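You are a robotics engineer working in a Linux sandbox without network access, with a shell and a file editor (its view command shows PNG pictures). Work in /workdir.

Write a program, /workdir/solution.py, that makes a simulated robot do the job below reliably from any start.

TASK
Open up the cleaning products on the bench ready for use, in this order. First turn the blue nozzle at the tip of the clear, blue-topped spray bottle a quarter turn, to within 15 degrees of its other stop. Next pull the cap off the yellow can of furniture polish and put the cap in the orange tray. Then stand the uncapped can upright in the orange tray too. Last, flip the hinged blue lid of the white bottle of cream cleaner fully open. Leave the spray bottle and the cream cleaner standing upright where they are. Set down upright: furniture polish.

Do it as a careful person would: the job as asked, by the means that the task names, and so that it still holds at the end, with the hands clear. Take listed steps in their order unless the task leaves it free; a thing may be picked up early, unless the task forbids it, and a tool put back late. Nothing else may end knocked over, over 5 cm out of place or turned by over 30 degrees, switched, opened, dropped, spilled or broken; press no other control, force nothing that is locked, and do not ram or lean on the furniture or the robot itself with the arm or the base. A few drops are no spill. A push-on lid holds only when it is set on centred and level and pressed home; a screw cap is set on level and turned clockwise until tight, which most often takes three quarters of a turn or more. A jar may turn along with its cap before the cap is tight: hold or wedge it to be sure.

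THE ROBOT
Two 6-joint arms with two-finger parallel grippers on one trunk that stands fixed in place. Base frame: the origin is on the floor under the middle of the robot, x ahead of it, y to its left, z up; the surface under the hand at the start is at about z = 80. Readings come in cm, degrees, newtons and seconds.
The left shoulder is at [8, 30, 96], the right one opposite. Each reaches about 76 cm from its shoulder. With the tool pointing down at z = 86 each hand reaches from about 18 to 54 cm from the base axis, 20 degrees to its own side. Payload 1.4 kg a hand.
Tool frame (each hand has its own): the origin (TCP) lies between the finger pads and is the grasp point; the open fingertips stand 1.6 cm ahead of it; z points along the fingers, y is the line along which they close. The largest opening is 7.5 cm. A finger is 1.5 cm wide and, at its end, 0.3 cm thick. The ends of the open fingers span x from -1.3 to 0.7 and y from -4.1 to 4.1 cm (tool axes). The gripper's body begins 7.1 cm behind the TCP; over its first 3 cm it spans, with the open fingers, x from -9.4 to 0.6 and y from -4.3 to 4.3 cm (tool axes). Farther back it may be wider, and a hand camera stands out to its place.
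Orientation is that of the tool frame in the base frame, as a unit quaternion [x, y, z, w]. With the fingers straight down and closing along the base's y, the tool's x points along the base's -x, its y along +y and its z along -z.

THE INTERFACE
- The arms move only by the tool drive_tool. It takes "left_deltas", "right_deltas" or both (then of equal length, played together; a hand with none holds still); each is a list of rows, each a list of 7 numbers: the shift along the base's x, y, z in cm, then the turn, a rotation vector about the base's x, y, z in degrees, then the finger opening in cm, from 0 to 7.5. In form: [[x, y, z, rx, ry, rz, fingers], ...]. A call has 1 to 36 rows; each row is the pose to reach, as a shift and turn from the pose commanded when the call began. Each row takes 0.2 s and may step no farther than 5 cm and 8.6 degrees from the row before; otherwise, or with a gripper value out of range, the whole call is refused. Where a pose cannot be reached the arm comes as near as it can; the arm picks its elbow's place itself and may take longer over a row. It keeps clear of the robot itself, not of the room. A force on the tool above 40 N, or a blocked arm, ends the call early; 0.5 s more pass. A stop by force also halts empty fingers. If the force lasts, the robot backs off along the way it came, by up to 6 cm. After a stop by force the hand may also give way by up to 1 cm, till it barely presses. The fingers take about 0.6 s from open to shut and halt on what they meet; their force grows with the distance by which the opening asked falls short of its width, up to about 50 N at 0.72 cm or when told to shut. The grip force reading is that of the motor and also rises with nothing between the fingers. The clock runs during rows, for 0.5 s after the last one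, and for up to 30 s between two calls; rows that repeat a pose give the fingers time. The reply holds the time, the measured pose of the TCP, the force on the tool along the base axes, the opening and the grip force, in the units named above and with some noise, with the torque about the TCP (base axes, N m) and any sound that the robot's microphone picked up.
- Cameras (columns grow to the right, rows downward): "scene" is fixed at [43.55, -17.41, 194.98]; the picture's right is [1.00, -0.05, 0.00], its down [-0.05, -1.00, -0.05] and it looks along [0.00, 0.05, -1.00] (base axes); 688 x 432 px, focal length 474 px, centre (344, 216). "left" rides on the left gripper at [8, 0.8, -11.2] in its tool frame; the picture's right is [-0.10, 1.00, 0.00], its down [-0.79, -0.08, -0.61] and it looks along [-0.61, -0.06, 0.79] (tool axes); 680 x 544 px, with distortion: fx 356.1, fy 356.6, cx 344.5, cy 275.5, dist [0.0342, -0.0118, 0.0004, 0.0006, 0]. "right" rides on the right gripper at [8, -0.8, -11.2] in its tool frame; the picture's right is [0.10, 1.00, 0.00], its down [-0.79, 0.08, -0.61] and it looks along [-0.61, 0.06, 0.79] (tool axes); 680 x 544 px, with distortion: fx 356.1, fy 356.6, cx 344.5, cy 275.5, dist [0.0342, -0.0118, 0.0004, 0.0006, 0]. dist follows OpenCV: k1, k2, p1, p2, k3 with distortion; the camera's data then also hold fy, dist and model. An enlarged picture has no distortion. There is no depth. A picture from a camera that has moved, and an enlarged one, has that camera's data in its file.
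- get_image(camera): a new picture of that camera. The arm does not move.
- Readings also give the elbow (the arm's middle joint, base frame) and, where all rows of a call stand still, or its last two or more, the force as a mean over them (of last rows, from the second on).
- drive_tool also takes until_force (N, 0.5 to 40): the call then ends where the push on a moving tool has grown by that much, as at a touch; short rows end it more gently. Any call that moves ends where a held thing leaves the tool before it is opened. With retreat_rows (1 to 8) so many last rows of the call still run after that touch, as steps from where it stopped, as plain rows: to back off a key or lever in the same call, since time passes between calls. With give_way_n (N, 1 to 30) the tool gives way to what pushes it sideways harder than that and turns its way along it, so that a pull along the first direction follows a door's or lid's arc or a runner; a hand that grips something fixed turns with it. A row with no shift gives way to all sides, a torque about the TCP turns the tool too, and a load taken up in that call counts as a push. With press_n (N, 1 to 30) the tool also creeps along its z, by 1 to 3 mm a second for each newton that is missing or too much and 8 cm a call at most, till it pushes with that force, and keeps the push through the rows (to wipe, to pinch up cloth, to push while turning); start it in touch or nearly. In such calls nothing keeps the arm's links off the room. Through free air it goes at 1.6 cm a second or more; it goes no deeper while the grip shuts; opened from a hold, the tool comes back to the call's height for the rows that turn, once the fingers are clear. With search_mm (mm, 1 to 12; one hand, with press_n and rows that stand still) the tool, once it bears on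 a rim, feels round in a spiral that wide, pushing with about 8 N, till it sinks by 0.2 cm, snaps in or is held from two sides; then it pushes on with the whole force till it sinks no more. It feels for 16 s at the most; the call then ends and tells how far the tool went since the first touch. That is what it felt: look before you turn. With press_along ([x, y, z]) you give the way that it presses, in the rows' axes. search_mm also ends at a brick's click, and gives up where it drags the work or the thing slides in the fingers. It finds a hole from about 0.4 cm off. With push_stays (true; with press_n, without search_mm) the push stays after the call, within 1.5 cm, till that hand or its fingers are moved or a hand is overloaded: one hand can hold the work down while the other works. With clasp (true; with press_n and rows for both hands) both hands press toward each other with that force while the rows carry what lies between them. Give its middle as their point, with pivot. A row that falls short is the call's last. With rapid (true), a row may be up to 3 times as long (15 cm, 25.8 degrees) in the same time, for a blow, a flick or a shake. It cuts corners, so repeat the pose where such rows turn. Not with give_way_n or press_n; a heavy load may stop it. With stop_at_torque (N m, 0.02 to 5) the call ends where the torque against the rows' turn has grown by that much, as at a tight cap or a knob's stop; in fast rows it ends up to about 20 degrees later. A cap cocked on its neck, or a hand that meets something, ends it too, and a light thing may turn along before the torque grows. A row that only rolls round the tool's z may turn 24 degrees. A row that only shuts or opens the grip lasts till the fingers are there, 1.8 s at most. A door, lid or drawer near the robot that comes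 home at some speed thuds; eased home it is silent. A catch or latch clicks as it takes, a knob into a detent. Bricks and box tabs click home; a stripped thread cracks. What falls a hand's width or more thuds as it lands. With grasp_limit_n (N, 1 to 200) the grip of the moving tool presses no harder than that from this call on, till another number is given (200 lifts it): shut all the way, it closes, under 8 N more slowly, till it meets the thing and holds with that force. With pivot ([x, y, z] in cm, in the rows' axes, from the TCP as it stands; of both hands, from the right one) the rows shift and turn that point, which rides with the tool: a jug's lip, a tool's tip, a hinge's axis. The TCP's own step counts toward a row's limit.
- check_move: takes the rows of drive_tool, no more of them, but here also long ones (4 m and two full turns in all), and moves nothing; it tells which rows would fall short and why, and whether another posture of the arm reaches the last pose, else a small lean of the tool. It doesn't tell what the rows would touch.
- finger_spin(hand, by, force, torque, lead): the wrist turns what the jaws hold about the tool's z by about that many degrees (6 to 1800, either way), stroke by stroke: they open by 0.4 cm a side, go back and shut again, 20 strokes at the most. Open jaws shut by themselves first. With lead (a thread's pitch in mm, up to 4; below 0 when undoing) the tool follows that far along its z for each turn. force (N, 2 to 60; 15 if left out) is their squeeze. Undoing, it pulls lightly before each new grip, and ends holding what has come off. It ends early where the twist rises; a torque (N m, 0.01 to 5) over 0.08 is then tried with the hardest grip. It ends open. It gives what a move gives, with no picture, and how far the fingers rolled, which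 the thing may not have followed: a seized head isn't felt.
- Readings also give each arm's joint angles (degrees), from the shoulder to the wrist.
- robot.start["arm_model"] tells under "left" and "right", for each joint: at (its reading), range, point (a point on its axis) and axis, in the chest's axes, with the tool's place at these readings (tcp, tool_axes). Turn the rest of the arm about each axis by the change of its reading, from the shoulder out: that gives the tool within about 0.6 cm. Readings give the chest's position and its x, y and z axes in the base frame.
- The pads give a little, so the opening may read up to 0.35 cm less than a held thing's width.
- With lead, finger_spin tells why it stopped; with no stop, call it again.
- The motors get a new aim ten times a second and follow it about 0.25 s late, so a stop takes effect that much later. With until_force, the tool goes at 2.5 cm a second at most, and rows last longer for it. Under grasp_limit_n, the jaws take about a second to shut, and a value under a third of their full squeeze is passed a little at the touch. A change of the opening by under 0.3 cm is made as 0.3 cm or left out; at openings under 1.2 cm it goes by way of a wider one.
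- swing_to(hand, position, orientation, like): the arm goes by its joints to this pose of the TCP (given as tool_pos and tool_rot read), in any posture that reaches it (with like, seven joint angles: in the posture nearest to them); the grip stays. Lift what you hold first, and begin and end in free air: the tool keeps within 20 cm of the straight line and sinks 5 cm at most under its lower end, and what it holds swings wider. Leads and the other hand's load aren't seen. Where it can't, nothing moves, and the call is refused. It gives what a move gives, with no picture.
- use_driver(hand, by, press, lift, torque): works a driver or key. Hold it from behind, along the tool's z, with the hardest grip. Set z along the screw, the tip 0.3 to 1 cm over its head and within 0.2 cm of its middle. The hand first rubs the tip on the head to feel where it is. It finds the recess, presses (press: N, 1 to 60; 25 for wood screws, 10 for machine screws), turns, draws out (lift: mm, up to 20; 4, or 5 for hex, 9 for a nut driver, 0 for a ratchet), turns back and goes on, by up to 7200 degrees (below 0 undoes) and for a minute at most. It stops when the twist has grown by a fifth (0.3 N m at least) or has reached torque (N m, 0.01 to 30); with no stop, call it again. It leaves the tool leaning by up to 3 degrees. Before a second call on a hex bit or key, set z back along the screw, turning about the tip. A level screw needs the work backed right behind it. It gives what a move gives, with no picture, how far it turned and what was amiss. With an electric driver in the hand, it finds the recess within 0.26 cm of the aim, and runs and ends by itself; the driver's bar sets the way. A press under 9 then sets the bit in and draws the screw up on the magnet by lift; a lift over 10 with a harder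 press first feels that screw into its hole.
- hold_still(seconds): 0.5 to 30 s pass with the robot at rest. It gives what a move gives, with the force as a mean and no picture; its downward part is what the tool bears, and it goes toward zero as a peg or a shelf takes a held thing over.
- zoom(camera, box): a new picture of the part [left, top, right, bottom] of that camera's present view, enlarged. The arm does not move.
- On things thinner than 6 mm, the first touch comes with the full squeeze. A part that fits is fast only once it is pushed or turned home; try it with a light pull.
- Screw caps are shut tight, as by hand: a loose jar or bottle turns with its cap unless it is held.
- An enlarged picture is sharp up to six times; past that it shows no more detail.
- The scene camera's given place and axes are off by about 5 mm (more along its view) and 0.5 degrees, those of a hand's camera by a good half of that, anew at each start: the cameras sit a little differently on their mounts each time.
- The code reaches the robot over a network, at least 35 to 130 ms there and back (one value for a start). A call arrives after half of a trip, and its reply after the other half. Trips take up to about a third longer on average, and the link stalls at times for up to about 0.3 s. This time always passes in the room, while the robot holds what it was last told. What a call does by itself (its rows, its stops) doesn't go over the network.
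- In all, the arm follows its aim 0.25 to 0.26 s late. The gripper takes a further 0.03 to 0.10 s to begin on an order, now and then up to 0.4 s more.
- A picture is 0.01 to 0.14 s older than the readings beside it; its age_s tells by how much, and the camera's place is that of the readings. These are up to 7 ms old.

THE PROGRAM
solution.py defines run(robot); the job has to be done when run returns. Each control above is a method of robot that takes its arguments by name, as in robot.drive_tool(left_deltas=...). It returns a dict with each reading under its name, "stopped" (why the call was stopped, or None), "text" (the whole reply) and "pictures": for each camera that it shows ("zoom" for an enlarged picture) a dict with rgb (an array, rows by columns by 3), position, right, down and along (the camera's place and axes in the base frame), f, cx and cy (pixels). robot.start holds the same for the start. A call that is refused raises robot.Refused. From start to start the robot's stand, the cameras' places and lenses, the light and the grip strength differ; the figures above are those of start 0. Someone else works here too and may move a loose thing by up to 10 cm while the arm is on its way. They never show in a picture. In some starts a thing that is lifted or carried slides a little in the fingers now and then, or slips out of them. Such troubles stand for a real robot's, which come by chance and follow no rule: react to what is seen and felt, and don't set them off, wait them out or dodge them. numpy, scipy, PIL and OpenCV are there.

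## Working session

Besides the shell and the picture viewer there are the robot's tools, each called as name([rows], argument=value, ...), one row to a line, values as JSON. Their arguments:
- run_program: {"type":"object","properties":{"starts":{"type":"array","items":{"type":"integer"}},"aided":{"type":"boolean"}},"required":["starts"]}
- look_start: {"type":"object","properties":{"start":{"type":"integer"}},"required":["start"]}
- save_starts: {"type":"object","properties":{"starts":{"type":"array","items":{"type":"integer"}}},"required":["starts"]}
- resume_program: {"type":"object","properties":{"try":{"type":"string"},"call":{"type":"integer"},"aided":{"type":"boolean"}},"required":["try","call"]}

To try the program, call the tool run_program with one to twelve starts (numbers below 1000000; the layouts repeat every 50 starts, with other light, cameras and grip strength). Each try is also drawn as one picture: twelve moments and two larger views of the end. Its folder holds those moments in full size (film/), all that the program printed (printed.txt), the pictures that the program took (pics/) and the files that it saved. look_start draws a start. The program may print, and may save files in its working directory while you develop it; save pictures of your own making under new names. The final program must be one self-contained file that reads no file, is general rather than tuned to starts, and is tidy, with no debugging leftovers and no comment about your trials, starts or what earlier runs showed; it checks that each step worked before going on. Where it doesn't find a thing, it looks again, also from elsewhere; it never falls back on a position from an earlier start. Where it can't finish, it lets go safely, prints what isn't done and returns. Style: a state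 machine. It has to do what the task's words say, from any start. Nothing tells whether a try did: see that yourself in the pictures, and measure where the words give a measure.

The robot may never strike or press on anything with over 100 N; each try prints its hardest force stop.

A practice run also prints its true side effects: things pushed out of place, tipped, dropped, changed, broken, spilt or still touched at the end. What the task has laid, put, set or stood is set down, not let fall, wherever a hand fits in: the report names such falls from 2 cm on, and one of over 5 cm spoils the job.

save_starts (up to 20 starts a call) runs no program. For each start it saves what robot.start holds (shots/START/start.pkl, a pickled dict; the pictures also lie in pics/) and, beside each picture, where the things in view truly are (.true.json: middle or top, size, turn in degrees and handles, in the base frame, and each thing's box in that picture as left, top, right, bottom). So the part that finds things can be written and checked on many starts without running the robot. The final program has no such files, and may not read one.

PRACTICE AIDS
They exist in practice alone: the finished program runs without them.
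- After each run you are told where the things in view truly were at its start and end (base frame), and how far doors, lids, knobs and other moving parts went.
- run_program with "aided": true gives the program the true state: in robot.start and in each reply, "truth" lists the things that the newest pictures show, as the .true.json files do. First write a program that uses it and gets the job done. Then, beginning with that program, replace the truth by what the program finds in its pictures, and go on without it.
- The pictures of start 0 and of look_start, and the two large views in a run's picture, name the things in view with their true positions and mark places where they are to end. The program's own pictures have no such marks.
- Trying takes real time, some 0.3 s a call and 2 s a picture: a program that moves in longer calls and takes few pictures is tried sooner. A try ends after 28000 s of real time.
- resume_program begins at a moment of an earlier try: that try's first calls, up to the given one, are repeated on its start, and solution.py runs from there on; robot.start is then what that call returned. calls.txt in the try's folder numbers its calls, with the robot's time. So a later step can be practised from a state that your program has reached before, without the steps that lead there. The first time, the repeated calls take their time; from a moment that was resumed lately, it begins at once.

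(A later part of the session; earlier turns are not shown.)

```bash
cd /workdir/src; cat e_bench.py g_main.py
```

```text
# ---------------------------------------------------------------- finding things and ways among them

class Bench:
    """The things on the bench, how to find them and how to move the arms among them."""
    PARKED = {'left': ([28, 48, 108], tool(40, 25)), 'right': ([31, -42, 108], tool(-25, 25))}
    LOOKOUTS = {'left': ([26, 24, 112], tool(-8, 54)), 'right': ([26, -24, 112], tool(8, 54))}
    CONVINCING = 0.6      # the share of an outline that has to fit where a thing is not known to be

    def __init__(self, rig):
        self.rig = rig
        self.spray = Thing('spray bottle', SPRAY, SPRAY_BULK, (1, 30), [standing(26.4, range(0, 360, 10))], yaw=10)
        self.can = Thing('can', CAPPED_CAN, np.vstack([CAN_BULK, CAP_BULK]), (2, 140), [standing(19)], weight=2.7)
        self.cream = Thing('cream cleaner', FLIP_TOP, CREAM_BULK, (3, 50), [standing(21, range(-60, 61, 10))], yaw=10)
        self.tray = Thing('tray', TRAY, TRAY_BULK, (120, 900), [standing(5.3, range(-75, 91, 15))], yaw=12)
        self.cap = Thing('cap', CAP, CAP_BULK, (6, 60), wobble=5,
                         stances=[standing(2.6), leaning(CAN_RADIUS, 90, range(0, 180, 15)), tumbled(7), tumbled(19.5)])
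        self.things = [self.spray, self.can, self.cream, self.tray]
        self.loose = []       # things that may stand or lie anywhere
        self.floor = None     # spots in the tray, in its own frame, with the bare room around each

    def part_can(self):
        """From now on the can and its cap are two things."""
        can, cap = self.can, self.cap
        can.shape, can.bulk = OPEN_CAN, CAN_BULK
        can.stances += [leaning(CAN_RADIUS, 90, range(0, 360, 10))]
        cap.state, cap.lost = can.state.copy(), False
        self.things.append(cap)
        self.loose = [can, cap]

    def crowns(self, cap, can):
        """Whether a cap in the one state sits on a can in the other."""
        return stands(can) and np.linalg.norm((cap - can)[:3] / [2.5, 2.5, 6]) < 1

    def capped(self):
        """Whether the cap is on the can, be it still or again."""
        return not self.loose or self.cap in self.resting() and self.crowns(self.cap.state, self.can.state)

    def resting(self, but=()):
        """The things that have been seen and are in neither hand."""
        carried = [arm.held for arm in self.rig.arms]
        return [thing for thing in self.things if thing.state is not None and thing not in (*but, *carried)]

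    def screened(self, view, thing):
        """The view, told of what may hide part of a loose thing."""
        if thing in self.loose:
            others = [other.shape.points(other.state) for other in self.loose if other is not thing and not other.lost]
            view.screens = view.screens + others + [wall @ self.tray.axes.T + self.tray.place for wall in TRAY_WALLS]
        return view

    def leads(self, thing, whole):
        """Lists of guesses at a thing's state, one for each likely patch of its colour and way of resting."""
        shape, options = thing.shape, []
        for patch, stances in itertools.product(patches(whole.tint(shape.colour)[1], 12), thing.stances):
            guesses = thing.guesses(stances, whole, patch.mean(0))
            middle = shape.points(guesses[0]).mean(0)
            near = min(np.linalg.norm(middle - arm.chain.points[1]) for arm in self.rig.arms) < 86
            near &= thing.state is None or np.linalg.norm((middle - thing.place)[:2]) < 40
            if near and whole.depth(middle) > 10 and thing.patch[0] < len(patch) / whole.scale(middle) ** 2 < thing.patch[1]:
                options.append((shape.search(whole, guesses, 5)[0][0], guesses))
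        return [guesses for _, guesses in sorted(options, key=lambda option: -option[0])[:4 * len(thing.stances)]]

    def plausible(self, thing, state, view, doubt):
        """Whether the thing can be in this state, given the picture and the other things."""
        others = [other for other in self.things if other is not thing and other.state is not None and not other.lost]
        if thing is self.cap:
            if view.sample('yellow', ring(1.7, 0) @ view.axes + state[:3]).mean() < 0.5:
                return False
            others = [other for other in others if other is not self.can or not self.crowns(state, other.state)]
        return view.shows(thing.shape.points(state)) > 0.55 and all(
            gap(thing.spheres(state), other.spheres()) > -1.5 - doubt / 2 for other in others)

    def examine(self, thing, guesses, whole, zoom, doubt):
        """How well the thing fits near these guesses in an enlarged picture, and its state there."""
        shape, lean = thing.shape, doubt + (8 if thing is self.cap or not stands(guesses[0]) else 0)
        likely = guesses + [state for _, state, _ in shape.search(whole, guesses, 6)[:6]]
        view = self.screened(zoom(whole.box(np.vstack([shape.points(state) for state in likely]), 2)), thing)
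        for state, quality, _ in shape.fit(view, guesses, 6, [6, 6, max(doubt, 1.5), lean, lean, thing.yaw, 0.01]):
            if self.plausible(thing, state, view, doubt):
                return quality, state
        return 0.0, None

    def spot(self, thing, whole, zoom, doubt):
        """The thing's state as a camera shows it, or None; doubt is that about the camera's aim."""
        best = 0.0, None
        if thing.state is not None and whole.shows(thing.shape.points(thing.state)) > 0.5:
            best = self.examine(thing, [thing.state], whole, zoom, doubt)
        for guesses in self.leads(thing, whole) if best[0] < self.CONVINCING + 0.1 * thing.lost else []:
            best = max(best, self.examine(thing, guesses, whole, zoom, doubt), key=lambda fit: fit[0])
            if best[0] > self.CONVINCING + 0.1:
                break
        return best[1] if best[0] > self.CONVINCING else None

    def note(self, thing, state, doubt):
        thing.state, thing.anchor, thing.lost = state, None, False
        if thing not in self.loose or thing is self.can and thing.stands and not self.in_tray(thing):
            thing.put(state, doubt)
        else:
            state[2] += max(0, BENCH - thing.shape.points(state)[:, 2].min())

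    def scan(self, things, arm=None):
        """Look for things from above, or with an arm's camera; returns those that do not show."""
        zoom, doubt = (arm.zoom, 2.5) if arm else (self.rig.overhead, 0.3)
        whole, unseen = zoom(), []
        for thing in things:
            state = self.spot(thing, whole, zoom, doubt)
            if state is None:
                unseen.append(thing)
                continue
            self.note(thing, state, doubt)
            if thing is self.tray and self.floor is None:
                self.map_tray(zoom(whole.box(TRAY.points(state), 1)), state)
        return unseen

    def seek(self, things):
        """Look for things once more from above, then with each hand's camera."""
        things = things and self.scan(things)
        for arm in self.rig.arms:
            if things:
                self.travel(arm, arm.solve(*self.LOOKOUTS[arm.side])[0])
                things = self.scan(things, arm)
                self.park(arm)

    def confirm(self):
        """Make sure from above, as far as the arms let it be seen, that nobody has moved anything."""
        whole, shifted = self.rig.overhead(), []
        for thing in self.resting(but=[self.can] if self.in_tray(self.can) else []):
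            leeway = 1 + 2 * (thing.anchor[6] if thing.anchor else 1)
            match, state, _ = thing.shape.search(whole, [thing.state], 5)[0]
            if match < 0.3 or np.linalg.norm((state - thing.state)[:2]) > leeway:
                state = self.spot(thing, whole, self.rig.overhead, 0.3)
            if state is not None and np.linalg.norm((state - thing.state)[:2]) > leeway:
                self.note(thing, state, 0.3)
                shifted.append(thing.name)
        if shifted:
            raise Trouble(f'the {" and the ".join(shifted)} moved')

    def map_tray(self, view, state):
        """Find the bare part of the tray's floor; what lies in the tray shows by its pattern."""
        grid = block(np.arange(-11.5, 11.6, 0.25), np.arange(-9.25, 9.3, 0.25), [-4.9]).reshape(93, 75, 3)
        pixels = view.pixel(grid @ Shape.axes(state).T + state[:3]).astype(np.float32) - 0.5
        floor = cv2.remap(view.rgb, pixels[..., 0], pixels[..., 1], cv2.INTER_LINEAR, borderMode=cv2.BORDER_REFLECT)
        green = floor[..., 1]
        pattern = cv2.blur(np.abs(green - cv2.GaussianBlur(green, (0, 0), 2)), (5, 5)) / np.median(floor[..., 0])
        covered = cv2.morphologyEx((pattern > 0.02).astype(np.uint8), cv2.MORPH_OPEN, np.ones((13, 13)),
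                                   borderType=cv2.BORDER_CONSTANT, borderValue=0)
        bare = np.ones(green.shape, np.uint8)
        for patch in patches(covered, 300):
            cv2.fillConvexPoly(bare, cv2.convexHull(patch.astype(np.int32)), 0)
        room = cv2.distanceTransform(np.pad(bare, 1), cv2.DIST_L2, 5)[1:-1, 1:-1] / 4
        self.floor = np.c_[grid[2::4, 1::4].reshape(-1, 3), room[2::4, 1::4].ravel()]

    def tray_spots(self):
        return moved(self.floor, self.tray.place, self.tray.axes)

    def bench_spots(self):
        """Spots of the bench between the things that stand on it, in the same form as those of the tray."""
        corners = np.array([thing.place for thing in (self.spray, self.cream, self.tray) if thing.state is not None])
        middles = np.vstack([np.linspace(a, b, 15) for a, b in itertools.product(corners, corners)])
        spots = np.unique(np.round(np.vstack([middles - [x, 0, 0] for x in (0, 4, 8)]) / 2) * 2, axis=0)
        spots = spots[(np.abs((spots - self.tray.place) @ self.tray.axes)[:, :2] > [13.5, 11.3]).any(1)]
        return np.c_[spots[:, :2], np.full((len(spots), 2), [BENCH, np.inf])]

    def in_tray(self, thing):
        if thing not in self.loose or thing not in self.resting() or thing.lost:
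            return False
        offset = (thing.spheres()[:, :3].mean(0) - self.tray.place) @ self.tray.axes
        return abs(offset[0]) < 11 and abs(offset[1]) < 9

    def sight(self, arm, thing, slack=3.0, twist=4.0, angles=None):
        """Measure a thing with an arm's camera.

        It is expected within about slack cm and twist degrees of its state, or farther off while the
        arm is not yet calibrated; angles are guesses at its moving part's angle, if that is unknown.
        """
        slack += 1.5 * (not arm.sightings)
        expected = thing.state * [1, 1, 1, 0, 0, 1, 1] if thing.anchor else thing.state
        sightline, twist = thing.place - arm.camera().origin, twist * thing.wobble
        stretches = (0, -0.08, 0.08, -0.16, 0.16)[:1 + 2 * int(slack / 2)]
        tries = itertools.product(stretches, (0, -1.5, 1.5) if twist > 2 else [0], angles or [expected[6]])
        guesses = [np.r_[expected[:6] + np.r_[sightline * stretch, unit(sightline) * twist * roll], angle] for stretch, roll, angle in tries]
        view = arm.look(np.vstack([thing.shape.points(guess) for guess in guesses[:len(angles or [0])]]), 1 + slack)
        view = self.screened(view, thing)
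        spread = [slack, slack, slack, twist, twist, *((6, 60) if angles else (max(twist, 2.5), 0.01))]
        state, quality, covariance = thing.shape.fit(view, guesses, 1.5 + slack, spread, expected)[0]
        thing.lost = quality < thing.shape.enough or np.linalg.norm(state[:3] - thing.place) > 1 + 1.4 * slack
        if thing.lost:
            raise Trouble(f'the {thing.name} is not where it was')
        yaw = state[5] if angles else expected[5]
        if thing is not self.spray:
            state[5], covariance[5, 5] = expected[5], 90 ** 2
        thing.state = arm.calibrate(thing, state, covariance) if thing.anchor else state
        if thing is not self.spray:
            thing.state[5] = yaw

    def resight(self, arm, thing, angles=None):
        """Measure again what this arm has just seen."""
        self.sight(arm, thing, 0.5, 1.2, angles)

    def obstacles(self, arm, but=()):
        """Spheres of the things and of the other arm."""
        return np.vstack([thing.spheres() for thing in self.resting(but)]
                         + [other.spheres(other.joints()) for other in self.rig.arms if other not in (arm, *but)])

    @staticmethod
    def rate(arm, poses, obstacles, opening):
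        """How good a run of poses is: the least of its clearance in cm and of its weighted other margins."""
        worst, joints = np.inf, None
        for pose in poses:
            joints, margin = arm.solve(*pose, joints)
            if margin < 3:
                return -np.inf
            spheres = arm.spheres(joints, opening)
            worst = min(worst, margin / 3, gap(spheres, obstacles), 4 * ((spheres[:, 2] - spheres[:, 3]).min() - BENCH))
        return worst

    @staticmethod
    def clearance(spheres, obstacles):
        return min(gap(spheres, obstacles), (spheres[:, 2] - spheres[:, 3]).min() - BENCH)

    def travel(self, arm, goal, wanted=3.5):
        """Go to these joint angles by the shortest of some ways that keeps clear of everything."""
        if np.abs(goal - arm.joints()).max() < 2:
            return
        self.confirm()
        start, obstacles = arm.joints(), self.obstacles(arm)

        def room(joints):
            return self.clearance(arm.spheres(joints), obstacles)

        def detours(joints):
            position, axes = arm.chain.pose(joints)
            inward = unit((arm.chain.points[1] - position) * [1, 1, 0])
            shifts = [UP * up - unit(axes[:, 2] * [1, 1, 0]) * back + inward * draw for up, back, draw in
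                      ((6, 0, 0), (0, 6, 0), (7, 7, 0), (15, 4, 4), (4, 4, 12), (15, 4, 14), (25, 0, 15))]
            solved = [arm.solve(position + shift, axes, joints) for shift in shifts]
            return [joints] + [via for via, margin in solved if margin > 2]

        def length(route):
            return sum(np.abs(b - a).max() for a, b in zip(route, route[1:]))

        ends = room(start), room(goal)
        routes = [(start, a, b, goal) for a, b in itertools.product(detours(start), detours(goal))]
        for distance in (wanted, 1.0):
            for route in sorted(routes, key=length):
                path = np.vstack([np.linspace(a, b, 1 + int(np.ceil(np.abs(b - a).max() / 3)))[1:]
                                  for a, b in zip(route, route[1:])])
                steps = np.arange(len(path))
                need = np.minimum(distance, np.minimum(ends[0] + 0.15 * steps, ends[1] + 0.15 * steps[::-1]) - 0.3)
                if all(room(joints) >= least for joints, least in zip(path, need)):
                    self.rig.drive({arm: arm.lead(path)})
                    self.confirm()
                    return
        raise Trouble(f'no clear way for the {arm.side} arm')

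    def park(self, arm):
        self.travel(arm, arm.solve(*self.PARKED[arm.side])[0])



# ---------------------------------------------------------------- the state machine

class State(enum.Enum):
    PREPARE = 'clear the view'
    SURVEY = 'look the bench over'
    NOZZLE = "turn the spray bottle's nozzle"
    UNCAP = 'pull the cap off the can'
    STOW_CAP = 'put the cap in the tray'
    STOW_CAN = 'stand the can upright in the tray'
    LID = "flip the cream cleaner's lid open"
    MAKE_ROOM = 'move the can out of the way'
    UNLOAD = 'empty the hands'
    RECOVER = 'let go and draw back'
    GIVE_UP = 'leave off safely'
    END = 'end'


class Job:
    """Each state has a method that returns the next state.

    Every step is followed by SURVEY, which checks what is done and picks the first step that is not.
    Trouble in any state leads to its remedy, which is RECOVER unless another is listed.
    """
    CARRYING = State.STOW_CAP, State.STOW_CAN
    REMEDIES = {Cramped: State.MAKE_ROOM, BadHold: State.UNLOAD}
    TRIES = {State.NOZZLE: 5, State.UNCAP: 6, State.STOW_CAP: 8, State.STOW_CAN: 10, State.LID: 6,
             State.MAKE_ROOM: 3, State.UNLOAD: 8, State.RECOVER: 25}

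    def __init__(self, robot):
        self.rig = Rig(robot)
        self.bench = Bench(self.rig)
        self.nozzle, self.polish, self.lid = Nozzle(self.bench), Polish(self.bench), Lid(self.bench)
        self.visits = collections.Counter()

    def undone(self):
        """The steps that are left, in their order, each with the things that it needs."""
        bench = self.bench
        steps = [(State.NOZZLE, self.nozzle.done(), [bench.spray]),
                 (State.UNCAP, not bench.capped(), [bench.can, bench.tray]),
                 (State.STOW_CAP, bench.in_tray(bench.cap), [bench.cap, bench.tray]),
                 (State.STOW_CAN, bench.in_tray(bench.can) and bench.can.stands, [bench.can, bench.tray]),
                 (State.LID, self.lid.done(), [bench.cream])]
        return {state: things for state, done, things in steps if not done}

    def prepare(self):
        for arm, side in zip(self.rig.arms, (1, -1)):
            arm.line(np.array([28.0, 33 * side, 102]), tool(0, 65), 3)
            self.bench.park(arm)
            arm.align_camera()
        return State.SURVEY

    def survey(self):
        bench, loads = self.bench, [arm.held for arm in self.rig.arms if arm.held]
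        self.clear()
        unseen = bench.scan([thing for thing in bench.things if thing not in loads])
        if not loads:
            bench.seek([thing for thing in unseen if thing.lost or thing not in bench.loose])
        state, needed = next(iter(self.undone().items()), (State.END, []))
        lost = [thing for thing in needed if thing.lost and thing not in loads]
        if loads and (lost or state not in self.CARRYING or self.visits[state] == self.TRIES[state] - 2):
            return State.UNLOAD
        for thing in lost:
            print(f'The {thing.name} is not to be found.')
        return State.GIVE_UP if lost else state

    def turn_nozzle(self):
        self.nozzle.turn()
        return State.SURVEY

    def uncap(self):
        self.polish.uncap()
        return State.SURVEY

    def stow_cap(self):
        self.polish.stow(self.bench.cap)
        return State.SURVEY

    def stow_can(self):
        self.polish.stow(self.bench.can)
        return State.SURVEY

    def flip_lid(self):
        self.lid.flip()
        return State.SURVEY

    def make_room(self):
        self.polish.make_room()
        return State.SURVEY

    def recover(self):
        for arm in self.rig.arms:
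            if arm.held and not arm.grips():
                self.polish.write_off(arm)
            elif not arm.held:
                self.let_go(arm)
        return State.SURVEY

    def unload(self):
        for arm in self.rig.arms:
            if arm.held:
                self.polish.put_back(arm)
                self.bench.park(arm)
        return State.SURVEY

    def give_up(self):
        for action in (self.recover, self.unload, self.recover, self.unload, self.clear):
            with contextlib.suppress(Trouble, self.rig.robot.Refused):
                action()
        for arm in self.rig.arms:
            if arm.held:
                print(f'The {arm.side} hand found no safe place for the {arm.held.name}.')
        return State.END

    def clear(self):
        """Park the empty hands."""
        for arm in self.rig.arms:
            if not arm.held:
                self.bench.park(arm)

    def let_go(self, arm):
        """Stop pushing, free the fingers and back them away from whatever they are near."""
        if gap(arm.spheres(arm.joints()), self.bench.obstacles(arm)) > 3:
            return
        arm.exert(np.zeros(3), 3)
        width = arm.reading('gripper_width')
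        if arm.opening == 0 and width > 0.5:
            arm.grip(min(width + 2, WIDE_OPEN), rows=5)
        position, axes = arm.pose()
        with contextlib.suppress(Trouble):
            arm.line(position - 8 * axes[:, 2] + 0.5 * UP, step=1)

    def run(self):
        actions = {State.PREPARE: self.prepare, State.SURVEY: self.survey, State.NOZZLE: self.turn_nozzle,
                   State.UNCAP: self.uncap, State.STOW_CAP: self.stow_cap, State.STOW_CAN: self.stow_can,
                   State.LID: self.flip_lid, State.MAKE_ROOM: self.make_room, State.UNLOAD: self.unload,
                   State.RECOVER: self.recover, State.GIVE_UP: self.give_up}
        state = State.PREPARE
        while state is not State.END:
            if self.visits[state] == self.TRIES.get(state):
                state = State.GIVE_UP
            self.visits[state] += 1
            try:
                state = actions[state]()
            except (Trouble, self.rig.robot.Refused) as trouble:
                print(f'Could not {state.value}: {trouble}.')
                state = self.REMEDIES.get(type(trouble), State.RECOVER)
        for state in self.undone():
            print(f'Not done: {state.value}.')


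def run(robot):
    Job(robot).run()
```

```bash
cd /workdir/src; cat f_job.py
```

```text
# ---------------------------------------------------------------- the work on each thing

class Nozzle:
    """Turns the spray bottle's nozzle with the right hand, while the left camera watches it."""
    AIM, GOOD, ENOUGH = 88.0, 83.0, 79.0

    def __init__(self, bench):
        self.bench, self.spray = bench, bench.spray
        self.arm, self.watcher = bench.rig.right, bench.rig.left
        self.angle = 0.0
        self.slip = 0.0      # by how much the nozzle lagged behind the last stroke

    def done(self):
        return self.angle > self.ENOUGH

    def pose(self, pitch, skew, back=0.5, out=0.0):
        """The hand across the nozzle, so far back along the fingers and so far out beyond the tip."""
        axes = turn([0, 0, self.spray.state[5] - 90]) @ turn([0, pitch, 0]) @ tool(skew, 0, -90)
        return self.spray.place + (0.45 + out) * self.spray.axes[:, 0] - back * axes[:, 2], axes

    def watch(self):
        """Bring the left camera in front of the nozzle."""
        spray, obstacles = self.spray, self.bench.obstacles(self.watcher)

        def pose(aside, distance, pan):
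            heading = spray.state[5] + aside
            axes = tool(heading + 180 + pan, 25)
            return spray.place + turn([0, 0, heading]) @ [distance, 0, 1] - axes @ [8, 0, -11.2], axes

        options = [(-abs(aside - 12) / 15 - abs(pan) / 30, pose(aside, distance, pan))
                   for aside, distance, pan in itertools.product(range(-18, 43, 10), (30, 26, 34), (0, 15, -15, 25))]
        choice = choose(options, lambda option: self.bench.rate(self.watcher, [option], obstacles, WIDE_OPEN), 4)
        if choice is None:
            raise Trouble('there is no place to watch the nozzle from')
        self.bench.travel(self.watcher, self.watcher.solve(*choice)[0])

    def read(self):
        """Measure how far the nozzle has turned; its square shows that to within a quarter turn."""
        spray = self.spray
        self.bench.sight(self.watcher, spray)
        view = self.watcher.look(spray.place[None], 1.5)
        guesses = [np.r_[spray.state[:6], angle] for angle in range(0, 90, 15)]
        fits = [NOZZLE_ALONE.refine(view, guess, guess, [0.2, 0.2, 0.2, 0.1, 0.1, 0.5, 20]) for guess in guesses]
        angles, qualities = np.array([(state[6], quality) for state, quality, _ in fits]).T
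        if qualities.max() < NOZZLE_ALONE.enough:
            raise Trouble('the nozzle is not to be made out')
        seen = np.angle(np.exp(qualities / 0.03 + 4j * np.radians(angles)).sum(), deg=True) / 4
        self.angle += (seen - self.angle + 20) % 90 - 20
        self.slip = np.clip(spray.state[6] - self.angle, 0, 8)
        spray.state[6] = self.angle

    def plan(self):
        """The hand's skew and its first and last pitch for the next stroke."""
        rest = self.AIM - self.angle + self.slip
        obstacles = self.bench.obstacles(self.arm, but=[self.spray])
        pitches, options = np.arange(-18, 55, 4), []
        for skew in (15, 22, 8):
            rates = [self.bench.rate(self.arm, [self.pose(pitch, skew, back, out) for back, out in ((0.5, 0), (1.5, 2), (8, 2))], obstacles, 3)
                     for pitch in pitches]
            for low, high in itertools.combinations(range(len(pitches)), 2):
                stroke, worst = min(rest if rest < 52 else 46, pitches[high] - pitches[low]), min(rates[low:high + 1])
                if worst > 1.2:
                    merit = stroke / 6 + min(worst, 4) - abs(skew - 15) / 20 - abs(pitches[high] - stroke / 2 - 18) / 40
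                    options.append((merit, skew, pitches[high], pitches[high] - stroke))
        if not options:
            raise Trouble('there is no room to grip the nozzle')
        return max(options)[1:]

    def stroke(self):
        bench, arm, spray = self.bench, self.arm, self.spray
        skew, first, last = self.plan()
        arm.grip(3.0, rows=1)
        bench.travel(arm, arm.solve(*self.pose((first + last) / 2, skew, 11, 1))[0])
        bench.sight(arm, spray)
        skew, first, last = self.plan()
        for back in (8, 3.8):
            arm.settle(*self.pose(first, skew, back), within=0.3)
            bench.resight(arm, spray)
        arm.settle(*self.pose(first, skew), step=1)
        if not 0.9 < arm.grip(0, grasp_limit_n=20) < 1.9:
            raise Trouble('the fingers missed the nozzle')
        for part in np.array_split(np.linspace(first, last, 16)[1:], 3):
            arm.follow([self.pose(pitch, skew) for pitch in part])
        arm.grip(3.0, rows=5)
        for back in (1.5, 9):
            arm.line(*self.pose(last, skew, back, 2), step=1)
        spray.put(np.r_[spray.state[:6], self.angle + first - last], doubt=1.5)

    def turn(self):
        self.watch()
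        self.read()
        for _ in range(5):
            if self.angle > self.GOOD:
                break
            self.stroke()
            self.read()
        if not self.done():
            raise Trouble('the nozzle does not turn')


class Polish:
    """Uncaps the can with both hands, and carries the cap and the can to the tray."""
    BODY, TOP = -7.8, 1.0      # where the can and its cap are gripped, from the cap's middle
    ROCKING = 0.25             # the torque that works the cap loose, in N m
    HANDY = (46, 0)            # where the two hands work best together
    HOVER = 7.2                # how high a load is carried over the tray's floor

    def __init__(self, bench):
        self.bench, self.rig = bench, bench.rig
        self.can, self.cap = bench.can, bench.cap

    def pose(self, thing, grasp, back):
        """The hand so far back from a grasp, which is a height above the thing's origin and the tool's axes.

        Both lean along with the can, but not with the cap, which the jaws set right.
        """
        frame = thing.axes if thing is self.can else np.eye(3)
        axes = frame @ grasp[1]
        return thing.place + grasp[0] * frame[:, 2] - back * axes[:, 2], axes

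    def rate(self, arm, thing, grasp, obstacles):
        return self.bench.rate(arm, [self.pose(thing, grasp, back) for back in (0, 5, 10, 13)], obstacles, WIDE_OPEN)

    def approach(self, arm, thing, grasp):
        arm.grip(WIDE_OPEN, rows=1)
        position, axes = self.pose(thing, grasp, 13)
        self.bench.travel(arm, arm.solve(position + 3 * UP * (position[2] < BENCH + 15), axes)[0])
        self.bench.sight(arm, thing)

    def take(self, arm, thing, grasp, force):
        """Come up to a thing, looking again on the way, and grip it."""
        for back in (9, 5):
            arm.settle(*self.pose(thing, grasp, back), within=0.3)
            self.bench.resight(arm, thing)
        arm.settle(*self.pose(thing, grasp, 0.2), within=0.2, step=1)
        arm.grip(0, grasp_limit_n=force)
        if not arm.grips():
            raise Trouble(f'the fingers missed the {thing.name}')
        arm.note_hold(thing)

    def plan_pull(self):
        """Grasps for a level hand on the can's body and a steep one on its cap that leave both room."""
        left, right = self.rig.arms
        obstacles, options = self.bench.obstacles(right, but=[self.can, self.cap, left]), []
        for arm, usual, pitch, height, rise in ((right, 55, 3, self.BODY, 0), (left, -55, 45, self.TOP, 9)):
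            options.append([])
            for swing in range(-70, 61, 10):
                grasp = height, tool(usual + swing, pitch)
                rate = min(self.rate(arm, self.can, grasp, obstacles),
                           1.5 + arm.solve(*self.pose(self.can, (height + rise, grasp[1]), 0))[1] / 8)
                if rate > 0.8:
                    spheres = np.vstack([arm.spheres(arm.solve(*self.pose(self.can, grasp, back))[0], 6.5) for back in (0, 5)])
                    options[-1].append((min(rate, 4) / 4 - abs(swing) / 120, spheres, grasp))
        pairs = [(hold[0] + pull[0] + min(room, 2.5), hold[2], pull[2])
                 for hold, pull in itertools.product(*options) if (room := gap(hold[1], pull[1])) > 1]
        if not pairs:
            raise Cramped('there is no room for both hands at the can')
        return max(pairs, key=lambda pair: pair[0])[1:]

    def uncap(self):
        (puller, holder), can = self.rig.arms, self.can
        top = self.cap if self.bench.loose else can
        hold, pull = self.plan_pull()
        self.approach(puller, top, pull)
        self.approach(holder, can, hold)
        self.take(holder, can, hold, 200)
        can.put(can.state, doubt=0.6)
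        self.bench.sight(puller, top)
        self.take(puller, top, pull, 40)
        position, axes = puller.pose()
        top_joints, body_joints, lift, press = puller.motors(), holder.motors(), puller.flex(UP), holder.flex(-UP)
        rock = puller.flex(np.zeros(3), self.ROCKING * np.cross(axes[:, 1], UP))
        apart = position[2] - holder.pose()[0][2]
        for force in range(4, 16):
            self.rig.drive({puller: [top_joints + lift * force + rock * (-1) ** force] * 2,
                            holder: [body_joints + press * min(force - 1, 6)] * 2})
            if puller.pose()[0][2] - holder.pose()[0][2] > apart + 1.5:
                break
        else:
            raise Trouble('the cap does not come off')
        if not puller.grips():
            raise Trouble('the fingers slipped off the cap')
        if top is can:
            self.bench.part_can()
        puller.held, holder.held, can.anchor = self.cap, can, None
        puller.line(position + 6 * UP, axes)
        holder.exert(-0.5 * UP, 3)

    def pick_up(self, thing, spots, liking):
        """The arm that holds the can or the cap; if none does, one takes it that can bring it to these spots."""
        for arm in self.rig.arms:
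            if arm.held is thing:
                return arm
        if thing is self.can:
            grasps = [(self.BODY, tool(yaw, 3)) for yaw in range(0, 360, 10)]
        else:
            grasps = [(0.5, tool(yaw, pitch)) for yaw in range(0, 360, 10) for pitch in (45, 60, 75, 88)]
        obstacles, options = {arm: self.bench.obstacles(arm, but=[thing]) for arm in self.rig.arms if not arm.held}, []
        for arm, grasp in itertools.product(obstacles, grasps):
            position, axes = self.pose(thing, grasp, 0)
            askew = abs(axes[:, 1] @ thing.axes[:, 2]) + abs(axes[2, 1])
            if askew < 0.35 and axes[2, 2] < 0:
                hold = axes.T @ (thing.place - position), axes.T @ thing.axes
                options.append((min(self.rate(arm, thing, grasp, obstacles[arm]), 3) - 3 * askew, arm, grasp, hold, axes))
        tried = set()
        for merit, arm, grasp, hold, axes in sorted(options, key=lambda option: -option[0]):
            kind = arm, *hold[1][:, 2].round(1)
            if merit > 0.2 and kind not in tried and self.plan_landing(arm, thing, hold, axes, spots, liking):
                self.approach(arm, thing, grasp)
                self.take(arm, thing, grasp, 200 if thing is self.can else 40)
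                arm.held, thing.anchor = thing, None
                return arm
            tried.add(kind)
        hindered = self.can not in self.bench.resting() or np.linalg.norm((self.can.place - thing.place)[:2]) < 16
        raise (Cramped if thing is self.cap and hindered else Trouble)(f'no hand can take the {thing.name} there')

    def landing(self, thing, hold, axes, spot, heading, lift=0.0, back=0.0):
        """The hand's pose for resting its load on a spot: the can upright, the cap on an end or on its side."""
        axis = axes @ hold[1][:, 2]
        on_side = thing is self.cap and abs(axis[2]) < 0.7
        wanted = axis * [1, 1, 0] if on_side else UP if thing is self.can else UP * axis[2]
        axes = turn(tilt(axis, wanted)) @ axes
        axes = turn([0, 0, heading - bearing(axes[:, 2] - axes[:, 0])]) @ axes
        origin = spot + ((CAN_RADIUS if on_side else thing.height) + lift) * UP
        return origin - axes @ hold[0] - back * axes[:, 2], axes

    def tray_spots(self, thing):
        """Spots of the tray's floor and how well each is liked; the cap leaves the near ones to the can."""
        spots = self.bench.tray_spots()
        return spots, np.linalg.norm(spots[:, :2] - self.can.place[:2], axis=1) * (0.15 if thing is self.cap else -0.1)

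    def plan_landing(self, arm, thing, hold, axes, spots, liking):
        """The best of these spots and the hand's heading there."""
        obstacles = self.bench.obstacles(arm, but=[thing])
        others = np.vstack([other.spheres() for other in self.bench.resting(but=[thing])])
        rooms = np.minimum(spots[:, 3], (cdist(spots[:, :2], others[:, :2]) - others[:, 3]).min(1)) - CAN_RADIUS
        bonuses = np.where(rooms > 0.6, np.minimum(rooms, 1.5) * 2 + liking, -np.inf)
        present = bearing(axes[:, 2] - axes[:, 0])
        headings = [heading for heading in present + np.arange(-210, 211, 15) if abs(heading) < 110]
        options = [(bonuses[k] - abs(heading - present) / 100, (spots[k, :3], heading))
                   for k in np.argsort(-bonuses)[:40] if rooms[k] > 0.6 for heading in headings]

        def rate(option):
            poses = [self.landing(thing, hold, axes, *option, lift, back) for lift, back in ((0, 0), (self.HOVER, 0), (0.5, 4), (1, 9))]
            return self.bench.rate(arm, poses, obstacles, WIDE_OPEN) + 0.5

        return choose(options, rate, 2.5)

    def sinkage(self, arm):
        """How far the can is below its supposed place, by where its yellow ends."""
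        can, drops = self.can, np.arange(-1, 8, 0.1)
        view = arm.look(can.shape.points(can.state), 2)
        facing = bearing((view.origin - can.place) @ can.axes)
        rim = turn([[0, 0, facing + aside] for aside in range(-50, 51, 4)]) @ (WALL_RIM if self.bench.loose else CAP_RIM)
        yellow = view.sample('yellow', (rim - drops[:, None, None] * UP) @ can.axes.T + can.place)
        return drops[np.argmax(yellow.mean(1) > 0.4)]

    def check_hold(self, arm):
        """Make sure that the load is still there, and see how it sits in the fingers by now."""
        thing = arm.held
        if not arm.grips():
            raise Trouble(f'the {thing.name} has slipped from the fingers')
        thing.state = arm.carried()
        if thing is self.can and (sinkage := self.sinkage(arm)) > 0.5:
            thing.state[:3] -= sinkage * thing.axes[:, 2]
        with contextlib.suppress(Trouble):
            self.bench.sight(arm, thing, 1.0, 1.5)
        arm.note_hold(thing)

    def precarious(self, arm):
        """Whether the can has slid down so far that it is held near its top."""
        return arm.held is self.can and -arm.hold[0] @ arm.hold[1][:, 2] > self.BODY + 2

    def clearance(self, arm):
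        """How high the load is above the bench."""
        arm.held.state = arm.carried()
        return arm.held.shape.points(arm.held.state)[:, 2].min() - BENCH - 0.6 * (arm.held is self.can and arm.held.stands)

    def hoist(self, arm):
        """Lift the load high enough to pass over the tray's rim, and see that it has come along."""
        position, axes = arm.pose()
        rise = self.HOVER - self.clearance(arm)
        if rise > self.HOVER - 1:
            arm.exert(0.9 * arm.held.weight * UP, 3)
        if rise > 1:
            arm.settle(position + (rise + 0.4) * UP, axes, within=0.8, step=1)
            self.check_hold(arm)

    def set_down(self, arm, spots, liking):
        """Bring the load over the best of these spots, lower it until it comes to rest, and let go."""
        thing = arm.held
        choice = self.plan_landing(arm, thing, arm.hold, arm.pose()[1], spots, liking)
        if choice is None:
            raise BadHold(f'the {arm.side} hand has no room to set the {thing.name} down')

        def pose(lift):
            return self.landing(thing, arm.hold, arm.pose()[1], *choice, lift)

        def height():
            return arm.pose()[0][2] - pose(0)[0][2]

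        if np.linalg.norm(arm.pose()[0] - pose(height())[0]) > 1.5:
            self.hoist(arm)
            self.bench.travel(arm, arm.solve(*pose(self.HOVER), arm.joints())[0], wanted=1.5)
            arm.settle(*pose(self.HOVER), within=0.4, step=1)
            self.check_hold(arm)
        if height() > 2:
            arm.settle(*pose(1.5), within=0.4, step=1)
            self.check_hold(arm)
        arm.line(*pose(min(height(), 1.0)), step=1)
        stalls = 0
        for _ in range(12):
            before = height()
            arm.line(*pose(before - 0.6), step=0.3)
            stalls = stalls + 1 if before - height() < 0.2 else 0
            if stalls == 2:
                break
        if stalls < 2 or height() > 1.6:
            raise Trouble(f'the {thing.name} does not come to rest on its spot')
        self.release(arm)

    def release(self, arm):
        arm.exert(-0.5 * UP, 3)
        arm.held.state = arm.carried()
        self.withdraw(arm)

    @staticmethod
    def withdraw(arm):
        arm.held = None
        arm.grip(WIDE_OPEN, rows=5)
        position, axes = arm.pose()
        arm.line(position - 9 * axes[:, 2] + UP, step=1)

    def write_off(self, arm):
        """Draw a hand clear of a load that has slipped from it, and that may stand right below."""
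        thing = arm.held
        thing.state, thing.lost = thing.stances[0][0] + np.r_[arm.carried()[:2], np.zeros(5)], True
        self.withdraw(arm)

    def carry(self, thing, spots, liking):
        """Move the can or the cap to the best of these spots, and see that it stays as it was set."""
        arm = self.pick_up(thing, spots, liking)
        self.check_hold(arm)
        if not self.precarious(arm):
            self.hoist(arm)
        if self.precarious(arm):
            raise BadHold('the can has slid down in the fingers')
        self.set_down(arm, spots, liking)
        self.bench.sight(arm, thing, 1.0, 1.5)

    def stow(self, thing):
        self.carry(thing, *self.tray_spots(thing))

    def make_room(self):
        """Stand the can away from its cap if that lies loose, and where both hands reach it well."""
        spots = self.bench.bench_spots()
        liking = -0.2 * np.linalg.norm(spots[:, :2] - self.HANDY, axis=1)
        if not self.bench.capped():
            liking += np.minimum(np.linalg.norm(spots[:, :2] - self.cap.place[:2], axis=1), 18)
        self.carry(self.can, spots, liking)

    def put_back(self, arm):
        """Rid a hand of its load on the nearest free spot, which is right below it if possible."""
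        self.check_hold(arm)
        if self.clearance(arm) < 0.5:
            return self.release(arm)
        spots, below = np.vstack([self.bench.tray_spots(), self.bench.bench_spots()]), arm.held.place[:2]
        distances = np.linalg.norm(spots[:, :2] - below, axis=1)
        if distances.min() < 2:
            spots[distances.argmin(), :2] = below
        self.set_down(arm, spots, -np.linalg.norm(spots[:, :2] - below, axis=1))


class Lid:
    """Prises the cream cleaner's lid out of its catch, then pushes it over to its stop with the fingertips."""
    AJAR, GOOD, ENOUGH = 16.0, 148.5, 144.0
    ANGLES = (0, 12, 25, 50, 75, 100, 125, 150)

    def __init__(self, bench):
        self.bench, self.cream, self.arm = bench, bench.cream, bench.rig.right
        self.angles = None      # those worth trying, once the lid has been touched

    def done(self):
        return self.cream.state is not None and self.cream.state[6] > self.ENOUGH

    def across(self, skew, pitch, back=0.0, angle=0.0):
        """The hand slantwise across lip and hinge, or so far back from there, with the lid at this angle."""
        frame, swing = turn([0, 0, self.cream.state[5]]), turn([0, angle, 0])
        axes = frame @ swing @ tool(-skew, pitch)
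        return self.cream.place + frame @ (LID_HINGE + swing @ (LID_GRIP - LID_HINGE)) - back * axes[:, 2], axes

    def facing(self, x, z, pitch):
        """The hand with its shut fingertips at this point of the lid's plane of swing."""
        axes = tool(self.cream.state[5], pitch, -90)
        return self.cream.place + turn([0, 0, self.cream.state[5]]) @ [x, 0, z] - 1.6 * axes[:, 2], axes

    def inside(self, angle, back=0.0):
        """The hand with its fingertips in the lid as it stands at this angle."""
        x, _, z = LID_HINGE + turn([0, angle, 0]) @ [-np.interp(angle, (10, 60), (3.6, 2.6)), 0, -0.5]
        return self.facing(x - back, z, np.interp(angle, (30, 80), (0, 30)))

    def plan(self):
        """The hand's skew and pitch for prising, and how far it can take the lid."""
        obstacles = self.bench.obstacles(self.arm, but=[self.cream])

        def rate(option):
            skew, pitch, end = option
            poses = [self.across(0.7 * skew, pitch, 11)]
            poses += [self.across(skew, pitch, back, angle) for back, angle in ((5, 0), (0, 0), (0, end), (5, end))]
            return self.bench.rate(self.arm, poses, obstacles, WIDE_OPEN)

        options = [(abs(skew) / 5 + end / 8, (skew, pitch, end))
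                   for skew, pitch, end in itertools.product((55, 50, 45, 40, -50, -45, -40), (6, 12, 0), (32, 24))]
        choice = choose(options, rate, 4)
        if choice is None:
            raise Trouble('there is no room to grip the lid')
        return choice

    def prise(self):
        """Roll the lid about its hinge in a grip; a pull on the lip alone would lift the bottle."""
        bench, arm, cream = self.bench, self.arm, self.cream
        skew, pitch, end = self.plan()
        arm.grip(WIDE_OPEN, rows=1)
        bench.travel(arm, arm.solve(*self.across(0.7 * skew, pitch, 11))[0])
        bench.sight(arm, cream, angles=self.angles)
        skew, pitch, end = self.plan()
        for share, back in ((0.85, 8), (1, 5)):
            arm.settle(*self.across(share * skew, pitch, back), within=0.3)
            bench.resight(arm, cream, self.angles)
        start = max(cream.state[6], 0)
        if start > self.AJAR:
            return
        arm.settle(*self.across(skew, pitch, 0, start), step=1)
        self.angles = self.ANGLES
        if not 3.6 < arm.grip(0, grasp_limit_n=25) < 4.9:
            raise Trouble('the fingers missed the lid')
        arm.follow([self.across(skew, pitch, 0, angle) for angle in np.linspace(start, end, 17)[1:]])
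        arm.grip(WIDE_OPEN, rows=5)
        arm.line(*self.across(skew, pitch, 5, end), step=1)
        cream.put(np.r_[cream.state[:6], end], doubt=0.6)

    def look(self):
        """Measure the lid's angle from in front."""
        self.arm.settle(*self.facing(-6, 3.5, 10), within=0.4)
        self.bench.sight(self.arm, self.cream, 1.0, 1.2, self.ANGLES)
        return self.cream.state[6]

    def push(self, start, end):
        arm = self.arm
        arm.settle(*self.inside(start, back=3), within=0.25)
        self.bench.resight(arm, self.cream, [self.cream.state[6]])
        arm.settle(*self.inside(start, back=1.5), step=0.7)
        arm.line(*self.inside(start), step=0.5)
        arm.follow([self.inside(angle) for angle in np.arange(start + 5, end + 1, 5)])
        arm.follow([self.inside(angle) for angle in np.arange(end - 8, 95, -8)])
        arm.line(*self.inside(95, back=4), step=1)

    def flip(self):
        bench, arm = self.bench, self.arm
        if self.cream.state[6] < self.AJAR:
            self.prise()
        bench.travel(arm, arm.solve(*self.facing(-13, 1, 16))[0])
        arm.grip(0.0)
        bench.sight(arm, self.cream, angles=self.ANGLES)
        angle = self.look()
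        for end in (165, 172, 179):
            if not self.AJAR < angle < self.GOOD:
                break
            self.push(min(0.8 * angle, 70), end)
            angle = self.look()
        if not self.done():
            raise Trouble(f'the lid stands at {angle:.0f} degrees')
```

```bash
cd /workdir/src; cat z_dev.py z_fault.py; cat ../dev/brief.py ../dev/last.sh; cat t33.py off.py refit.py ed.py
```

```text
# dev only
import pickle, builtins
np.set_printoptions(suppress=True, linewidth=200)
DEV = dict(log=[], truth={}, fits=[])
_out = open('out.txt', 'w')
def print(*a):
    _out.write(' '.join(str(x) for x in a) + '\n'); _out.flush()
def _note(r):
    for t in r.get('truth', []): DEV['truth'][t['name']] = t
def tr(fresh=True):
    if 'rig' not in DEV: return
    rig = DEV['rig']
    if 'truth' not in rig.robot.start: return
    if fresh: rig.picture('scene')
    T = DEV['truth']
    old = DEV.get('shown', {}); DEV['shown'] = {n: str(T[n].get('centre')) + str(T[n].get('now')) for n in T}
    print('   T', *[f"{s}={T[n].get('centre')}/{T[n].get('now', T[n].get('tilt'))}" for s, n in (('noz', 'blue nozzle'), ('trig', 'blue trigger'), ('spr', 'blue-topped spray bottle'), ('can', 'furniture polish can'), ('cap', 'lid'), ('flip', 'cream cleaner flip lid'), ('cream', 'cream cleaner'), ('tray', 'plastic tray')) if n in T and s != 'trig' and DEV['shown'][n] != old.get(n)])
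def watch(arm, thing):
    arm.look(thing.place[None], 5); tr(False)
_pic = Rig.picture
def picture(self, camera, box=None):
    DEV['rig'] = self
    v = _pic(self, camera, box); _note(self.readings); DEV['n'] = DEV.get('n', 0) + 1; v.camera = camera; v.n = DEV['n']
    return v
Rig.picture = picture
_fit = Shape.fit
def fit(self, view, guesses, radius, spread, prior=None):
    outs = _fit(self, view, guesses, radius, spread, prior); out = outs[0]
    name = [k for k, v in globals().items() if v is self][0]
    k = len(DEV['fits'])
    DEV['fits'].append(dict(name=name, prior=prior, view=dict(view.__dict__, rgb=view.rgb.astype(np.float16)), guesses=guesses, radius=radius, spread=spread, out=out, truth=dict(DEV['truth'])))
    print(f'  fit{k}', name, view.camera, 'q %.2f' % out[1], out[0].round(2), *([] if prior is None else ['d', (out[0] - prior).round(2)]))
    im = view.rgb.clip(0, 255).astype(np.uint8); a, b, t, n = self.contour(view, out[0]); P = self.points(out[0])
    for u in view.pixel(P[a] + t * (P[b] - P[a])): cv2.circle(im, (int(u[0] * 16 - 8), int(u[1] * 16 - 8)), 16, (0, 255, 0), -1, cv2.LINE_AA, 4)
    cv2.imwrite(f'fit{k:02d}.jpg', im[..., ::-1])
    return outs
Shape.fit = fit
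_refine = NOZZLE_ALONE.refine
def refine(view, state, prior, spread):
    if state[6] == 0:
        tr(); DEV['fits'].append(dict(name='NOZZLE_ALONE', prior=prior, view=dict(view.__dict__, rgb=view.rgb.astype(np.float16)), spread=spread, truth=dict(DEV['truth'])))
    return _refine(view, state, prior, spread)
NOZZLE_ALONE.refine = refine
_cal = Arm.calibrate
def calibrate(self, thing, state, covariance):
    o = _cal(self, thing, state, covariance); print('     cal', self.offset.round(1), self.shift.round(1), '->', o.round(2)); return o
Arm.calibrate = calibrate
_settle = Arm.settle
def settle(self, position, axes, *a, **k):
    n = DEV.get('calls', 0); _settle(self, position, axes, *a, **k); print('  settle', DEV['calls'] - n, (self.pose()[0] - position).round(2))
Arm.settle = settle
def _wrap(cls, name, show, truth=False):
    f = getattr(cls, name)
    def g(self, *a, **k):
        r = f(self, *a, **k); print(' ', name, show(self, r, *a))
        if truth: tr()
        return r
    setattr(cls, name, g)
_wrap(Nozzle, 'read', lambda s, r: f"{s.angle:.1f}({DEV['truth'].get('blue nozzle', {}).get('now')})")
_wrap(Nozzle, 'plan', lambda s, r: np.round(r, 1))
_wrap(Polish, 'plan_pull', lambda s, r: [round(bearing(g[1][:, 2])) for g in r])
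_wrap(Polish, 'plan_landing', lambda s, r, *a: r)
_wrap(Polish, 'check_hold', lambda s, r, arm: arm.held.state.round(1), True)
_wrap(Polish, 'sinkage', lambda s, r, arm: round(r, 1))
_wrap(Polish, 'release', lambda s, r, arm: '', True)
_wrap(Lid, 'look', lambda s, r: round(r, 1), True)
_drive = Rig.drive
def drive(self, commands, **o):
    DEV['calls'] = DEV.get('calls', 0) + 1; DEV['rig'] = self
    try: _drive(self, commands, **o)
    finally:
        t = self.readings['text']
        for a in commands:
            L = np.linalg.norm(a.nominal.pose(a.command)[0] - a.read_pose()[0])
            if L > 2.9 and a.held: print('  LEAD', a.side, round(L, 2))
        for w in ('sound', 'heard', 'click', 'thud', 'short'):
            if self.readings['stopped']: print('  STOPPED', self.readings['stopped']); break
            if w in t: print('  SAID', [l for l in t.split('\n') if w in l]); break
Rig.drive = drive
_uncap = Polish.uncap
def uncap(self):
    DEV['pull'] = 0
    _uncap(self)
Polish.uncap = uncap
_drive2 = Rig.drive
def drive2(self, commands, **o):
    try: _drive2(self, commands, **o)
    finally:
        if len(commands) == 2:
            l, r = self.arms
            print('  PULL', DEV['pull'] + 4, 'dz %.2f' % (l.pose()[0][2] - r.pose()[0][2]), 'F', l.reading('contact_force'), r.reading('contact_force'), 'lead', [round(float(np.linalg.norm(a.nominal.pose(a.command)[0] - a.read_pose()[0])), 2) for a in (l, r)], 'M', l.reading('moment'), 'w', l.reading('gripper_width'), l.reading('grip_force')); DEV['pull'] += 1
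Rig.drive = drive2
def _state(name, label):
    f = getattr(Job, name)
    def g(self):
        print('STATE', label); tr(); return f(self)
    setattr(Job, name, g)
for _n, _l in dict(prepare='PREPARE', survey='SURVEY', turn_nozzle='NOZZLE', uncap='UNCAP', stow_cap='STOW_CAP', stow_can='STOW_CAN', flip_lid='LID', make_room='MAKE_ROOM', unload='UNLOAD', recover='RECOVER', give_up='GIVE_UP').items(): _state(_n, _l)
_align = Arm.align_camera
def align(self): _align(self); print('align', bool(self.mount.any()), self.mount.round(2))
Arm.align_camera = align
def save():
    pickle.dump(DEV['fits'], open('fits.pkl', 'wb'))
_run = run
def run(robot):
    try: _run(robot)
    except Exception:
        import traceback; print(traceback.format_exc())
    save()

# dev only: self-made faults, chosen by the start number's thousands
import os, re
_m = re.search(r'start(\d+)', os.getcwd())
MODE = int(_m[1]) // 1000 if _m else 0
print('DEV mode', MODE, os.getcwd())
ONCE = set()
def once(k):
    if k in ONCE: return False
    ONCE.add(k); return True
if 0 < MODE < 100:
    Nozzle.done = lambda self: True
    Lid.done = lambda self: True
def drop(arm):
    arm.rig.readings = arm.rig.robot.drive_tool(**{f'{arm.side}_deltas': [[0, 0, 0, 0, 0, 0, 7.0]] * 6 + [[0, 0, 0, 0, 0, 0, 7.0]] * 2})
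    tr(); print('DEV dropped')
_hoist = Polish.hoist
def hoist(self, arm):
    if MODE in (1, 2) and arm.held is self.can and once('h'):
        pos, ax = arm.pose(); arm.opening = 6.2; arm.grip(6.2)
        arm.line(pos + (4.3 if MODE == 1 else 7.5) * UP + 1.0 * ax[:, 2], step=1); arm.grip(0, grasp_limit_n=200); print('DEV slid', arm.reading('gripper_width'))
        if MODE == 2: raise Trouble('DEV left the tool')
        arm.rise = 1
        arm.line(arm.pose()[0] + 2.5 * UP, step=1); self.check_hold(arm); return
    _hoist(self, arm)
    if MODE == 5 and arm.held is self.cap and once('h'):
        arm.line(arm.pose()[0] - 1.5 * UP, step=1); drop(arm); raise Trouble('DEV left the tool')
Polish.hoist = hoist
_travel = Bench.travel
def travel(self, arm, goal, wanted=3.5):
    share = {3: 0.15, 4: 1.0, 8: 0.4, 9: 0.7}.get(MODE) if arm.held is self.can else {6: 0.35, 7: 0.8}.get(MODE) if arm.held else None
    if share and once('t'):
        p0, p1 = arm.pose(), arm.chain.pose(goal)
        mid = p0[0] + share * (p1[0] - p0[0]); mid[2] = max(mid[2], p0[0][2] - 4) if arm.held is self.cap and share < .5 else mid[2]
        arm.line(mid, step=1.5); drop(arm); raise Trouble('DEV left the tool')
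    _travel(self, arm, goal, wanted)
Bench.travel = travel

_uncap2 = Job.uncap
def uncap2(self):
    if 10 <= MODE < 20 and once('m'):
        b, can = self.bench, self.bench.can
        old = can.state.copy()
        shift = {10: (10, 0), 11: (7, -7), 12: (0, -10), 13: (-5, -8), 14: (9, 3), 15: (-4, 2)}[MODE]
        spots = np.array([[*(old[:2] + shift), BENCH, np.inf]])
        self.polish.carry(can, spots, np.zeros(1)); b.park(self.rig.right); b.park(self.rig.left)
        for a in self.rig.arms: a.sightings = {}
        can.put(old); tr(); print('DEV moved the can')
    return _uncap2(self)
Job.uncap = uncap2
import sys,re,glob,subprocess
n=int(sys.argv[1]) if len(sys.argv)>1 else 1
for d in subprocess.check_output(['/workdir/dev/last.sh',str(n)],text=True).split():
    L=open(d+'/out.txt').read().split('\n'); out=[]
    for l in L:
        if l.startswith('STATE'):
            if 'SURVEY' not in l and 'PREPARE' not in l: out.append('|'+l[6:])
        elif l.startswith('  read') or l.startswith('  look'): out.append(l.split()[1])
        elif l.startswith('align') and 'True' not in l: out.append('ALIGNFAIL')
        elif l.startswith(('Could','Not','The','Trace','  File','  STOPPED','  SAID','DEV')) or 'Error' in l:
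            if 'pop' not in l: out.append('<'+l.strip()[:130]+'>')
    q={}
    for l in L:
        m=re.match(r'  fit\d+ (\w+) (left|right) q (\S+) .* d ',l)
        if m: q[m[1]]=min(q.get(m[1],1),float(m[3]))
    print(d.split('/')[-1],' '.join(out),'minq',' '.join(f'{k[:6]}:{v}' for k,v in q.items()))
    lead=[float(l.split()[2]) for l in L if l.startswith('  LEAD')]
    if lead: print('    leads',len(lead),max(lead))
#!/bin/sh
ls -d /workdir/runs/*_start* | sort -V | tail -${1:-1}
import os; os.environ['OPENBLAS_NUM_THREADS']='1'
exec(open('/workdir/src/refit.py').read().split("if __name__")[0])
for run in sys.argv[1:]:
    row=[]
    for k,f in enumerate(load(run)):
        if f['name']=='FLIP_TOP' and f['prior'] is None and (k<8 or f['out'][0][6]>100):
            o=FLIP_TOP.fit(f['v'],f['guesses'],f['radius'],f['spread'],f['prior'])[0]
            row.append('q%.2f->%.2f y%.1f->%.1f d%.2f'%(f['out'][1],o[1],f['out'][0][5],o[0][5],np.linalg.norm((o[0]-f['out'][0])[:3])))
    print(run[-4:],*row[:1],*row[-1:],sep=' | ')
import pickle,sys
for f in ('a_geo','b_vis','c_things','d_arm','e_bench','f_job'): exec(open(f'/workdir/src/{f}.py').read())
np.set_printoptions(suppress=True, linewidth=200)
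class Fake:
    def __init__(s,n=0): s.start=pickle.load(open(f'/workdir/shots/{n}/start.pkl','rb'))
def world(dx,dy,n=0):
    rig=Rig(Fake(n)); b=Bench(rig)
    for t,(x,y,yaw) in zip(b.things,((60,-9.6,90),(47,1,0),(57,-39,0),(53,20,0))): t.put(np.array([x+dx,y+dy,0,0,0,yaw,0.]))
    return rig,b
exec(open('/workdir/src/off.py').read())
import os
def load(run):
    F=pickle.load(open(f'/workdir/runs/{run}/fits.pkl','rb'))
    for f in F:
        v=View.__new__(View); v.__dict__.update(f['view']); v.rgb=v.rgb.astype(np.float32); f['v']=v
    return F
def overlay(shape,view,state,name):
    im = view.rgb.clip(0,255).astype(np.uint8); a, b, t, n = shape.contour(view, state); P = shape.points(state)
    for u in view.pixel(P[a] + t * (P[b] - P[a])): cv2.circle(im, (int(u[0] * 16 - 8), int(u[1] * 16 - 8)), 14, (0, 255, 0), -1, cv2.LINE_AA, 4)
    cv2.imwrite(name, im[..., ::-1])
if __name__=='__main__':
    F=load(sys.argv[1])
    for j,k in enumerate(map(int,sys.argv[2:])):
        f=F[k]; sh=globals()[f['name']]; o=sh.fit(f['v'],f['guesses'],f['radius'],f['spread'],f.get("prior"))[0]
        print(k,f['name'],'q %.2f -> %.2f'%(f['out'][1],o[1]),f['out'][0].round(2),o[0].round(2), None if o[2] is None else np.sqrt(np.diag(o[2])).round(2)); overlay(sh,f['v'],o[0],f'/workdir/pics/r{j}.png')
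def sub(f,a,b):
    s=open(f).read(); assert a in s,(f,a); open(f,'w').write(s.replace(a,b))
def between(f,a,b,new):
    s=open(f).read(); i=s.index(a); j=s.index(b,i); open(f,'w').write(s[:i]+new+s[j:])
```

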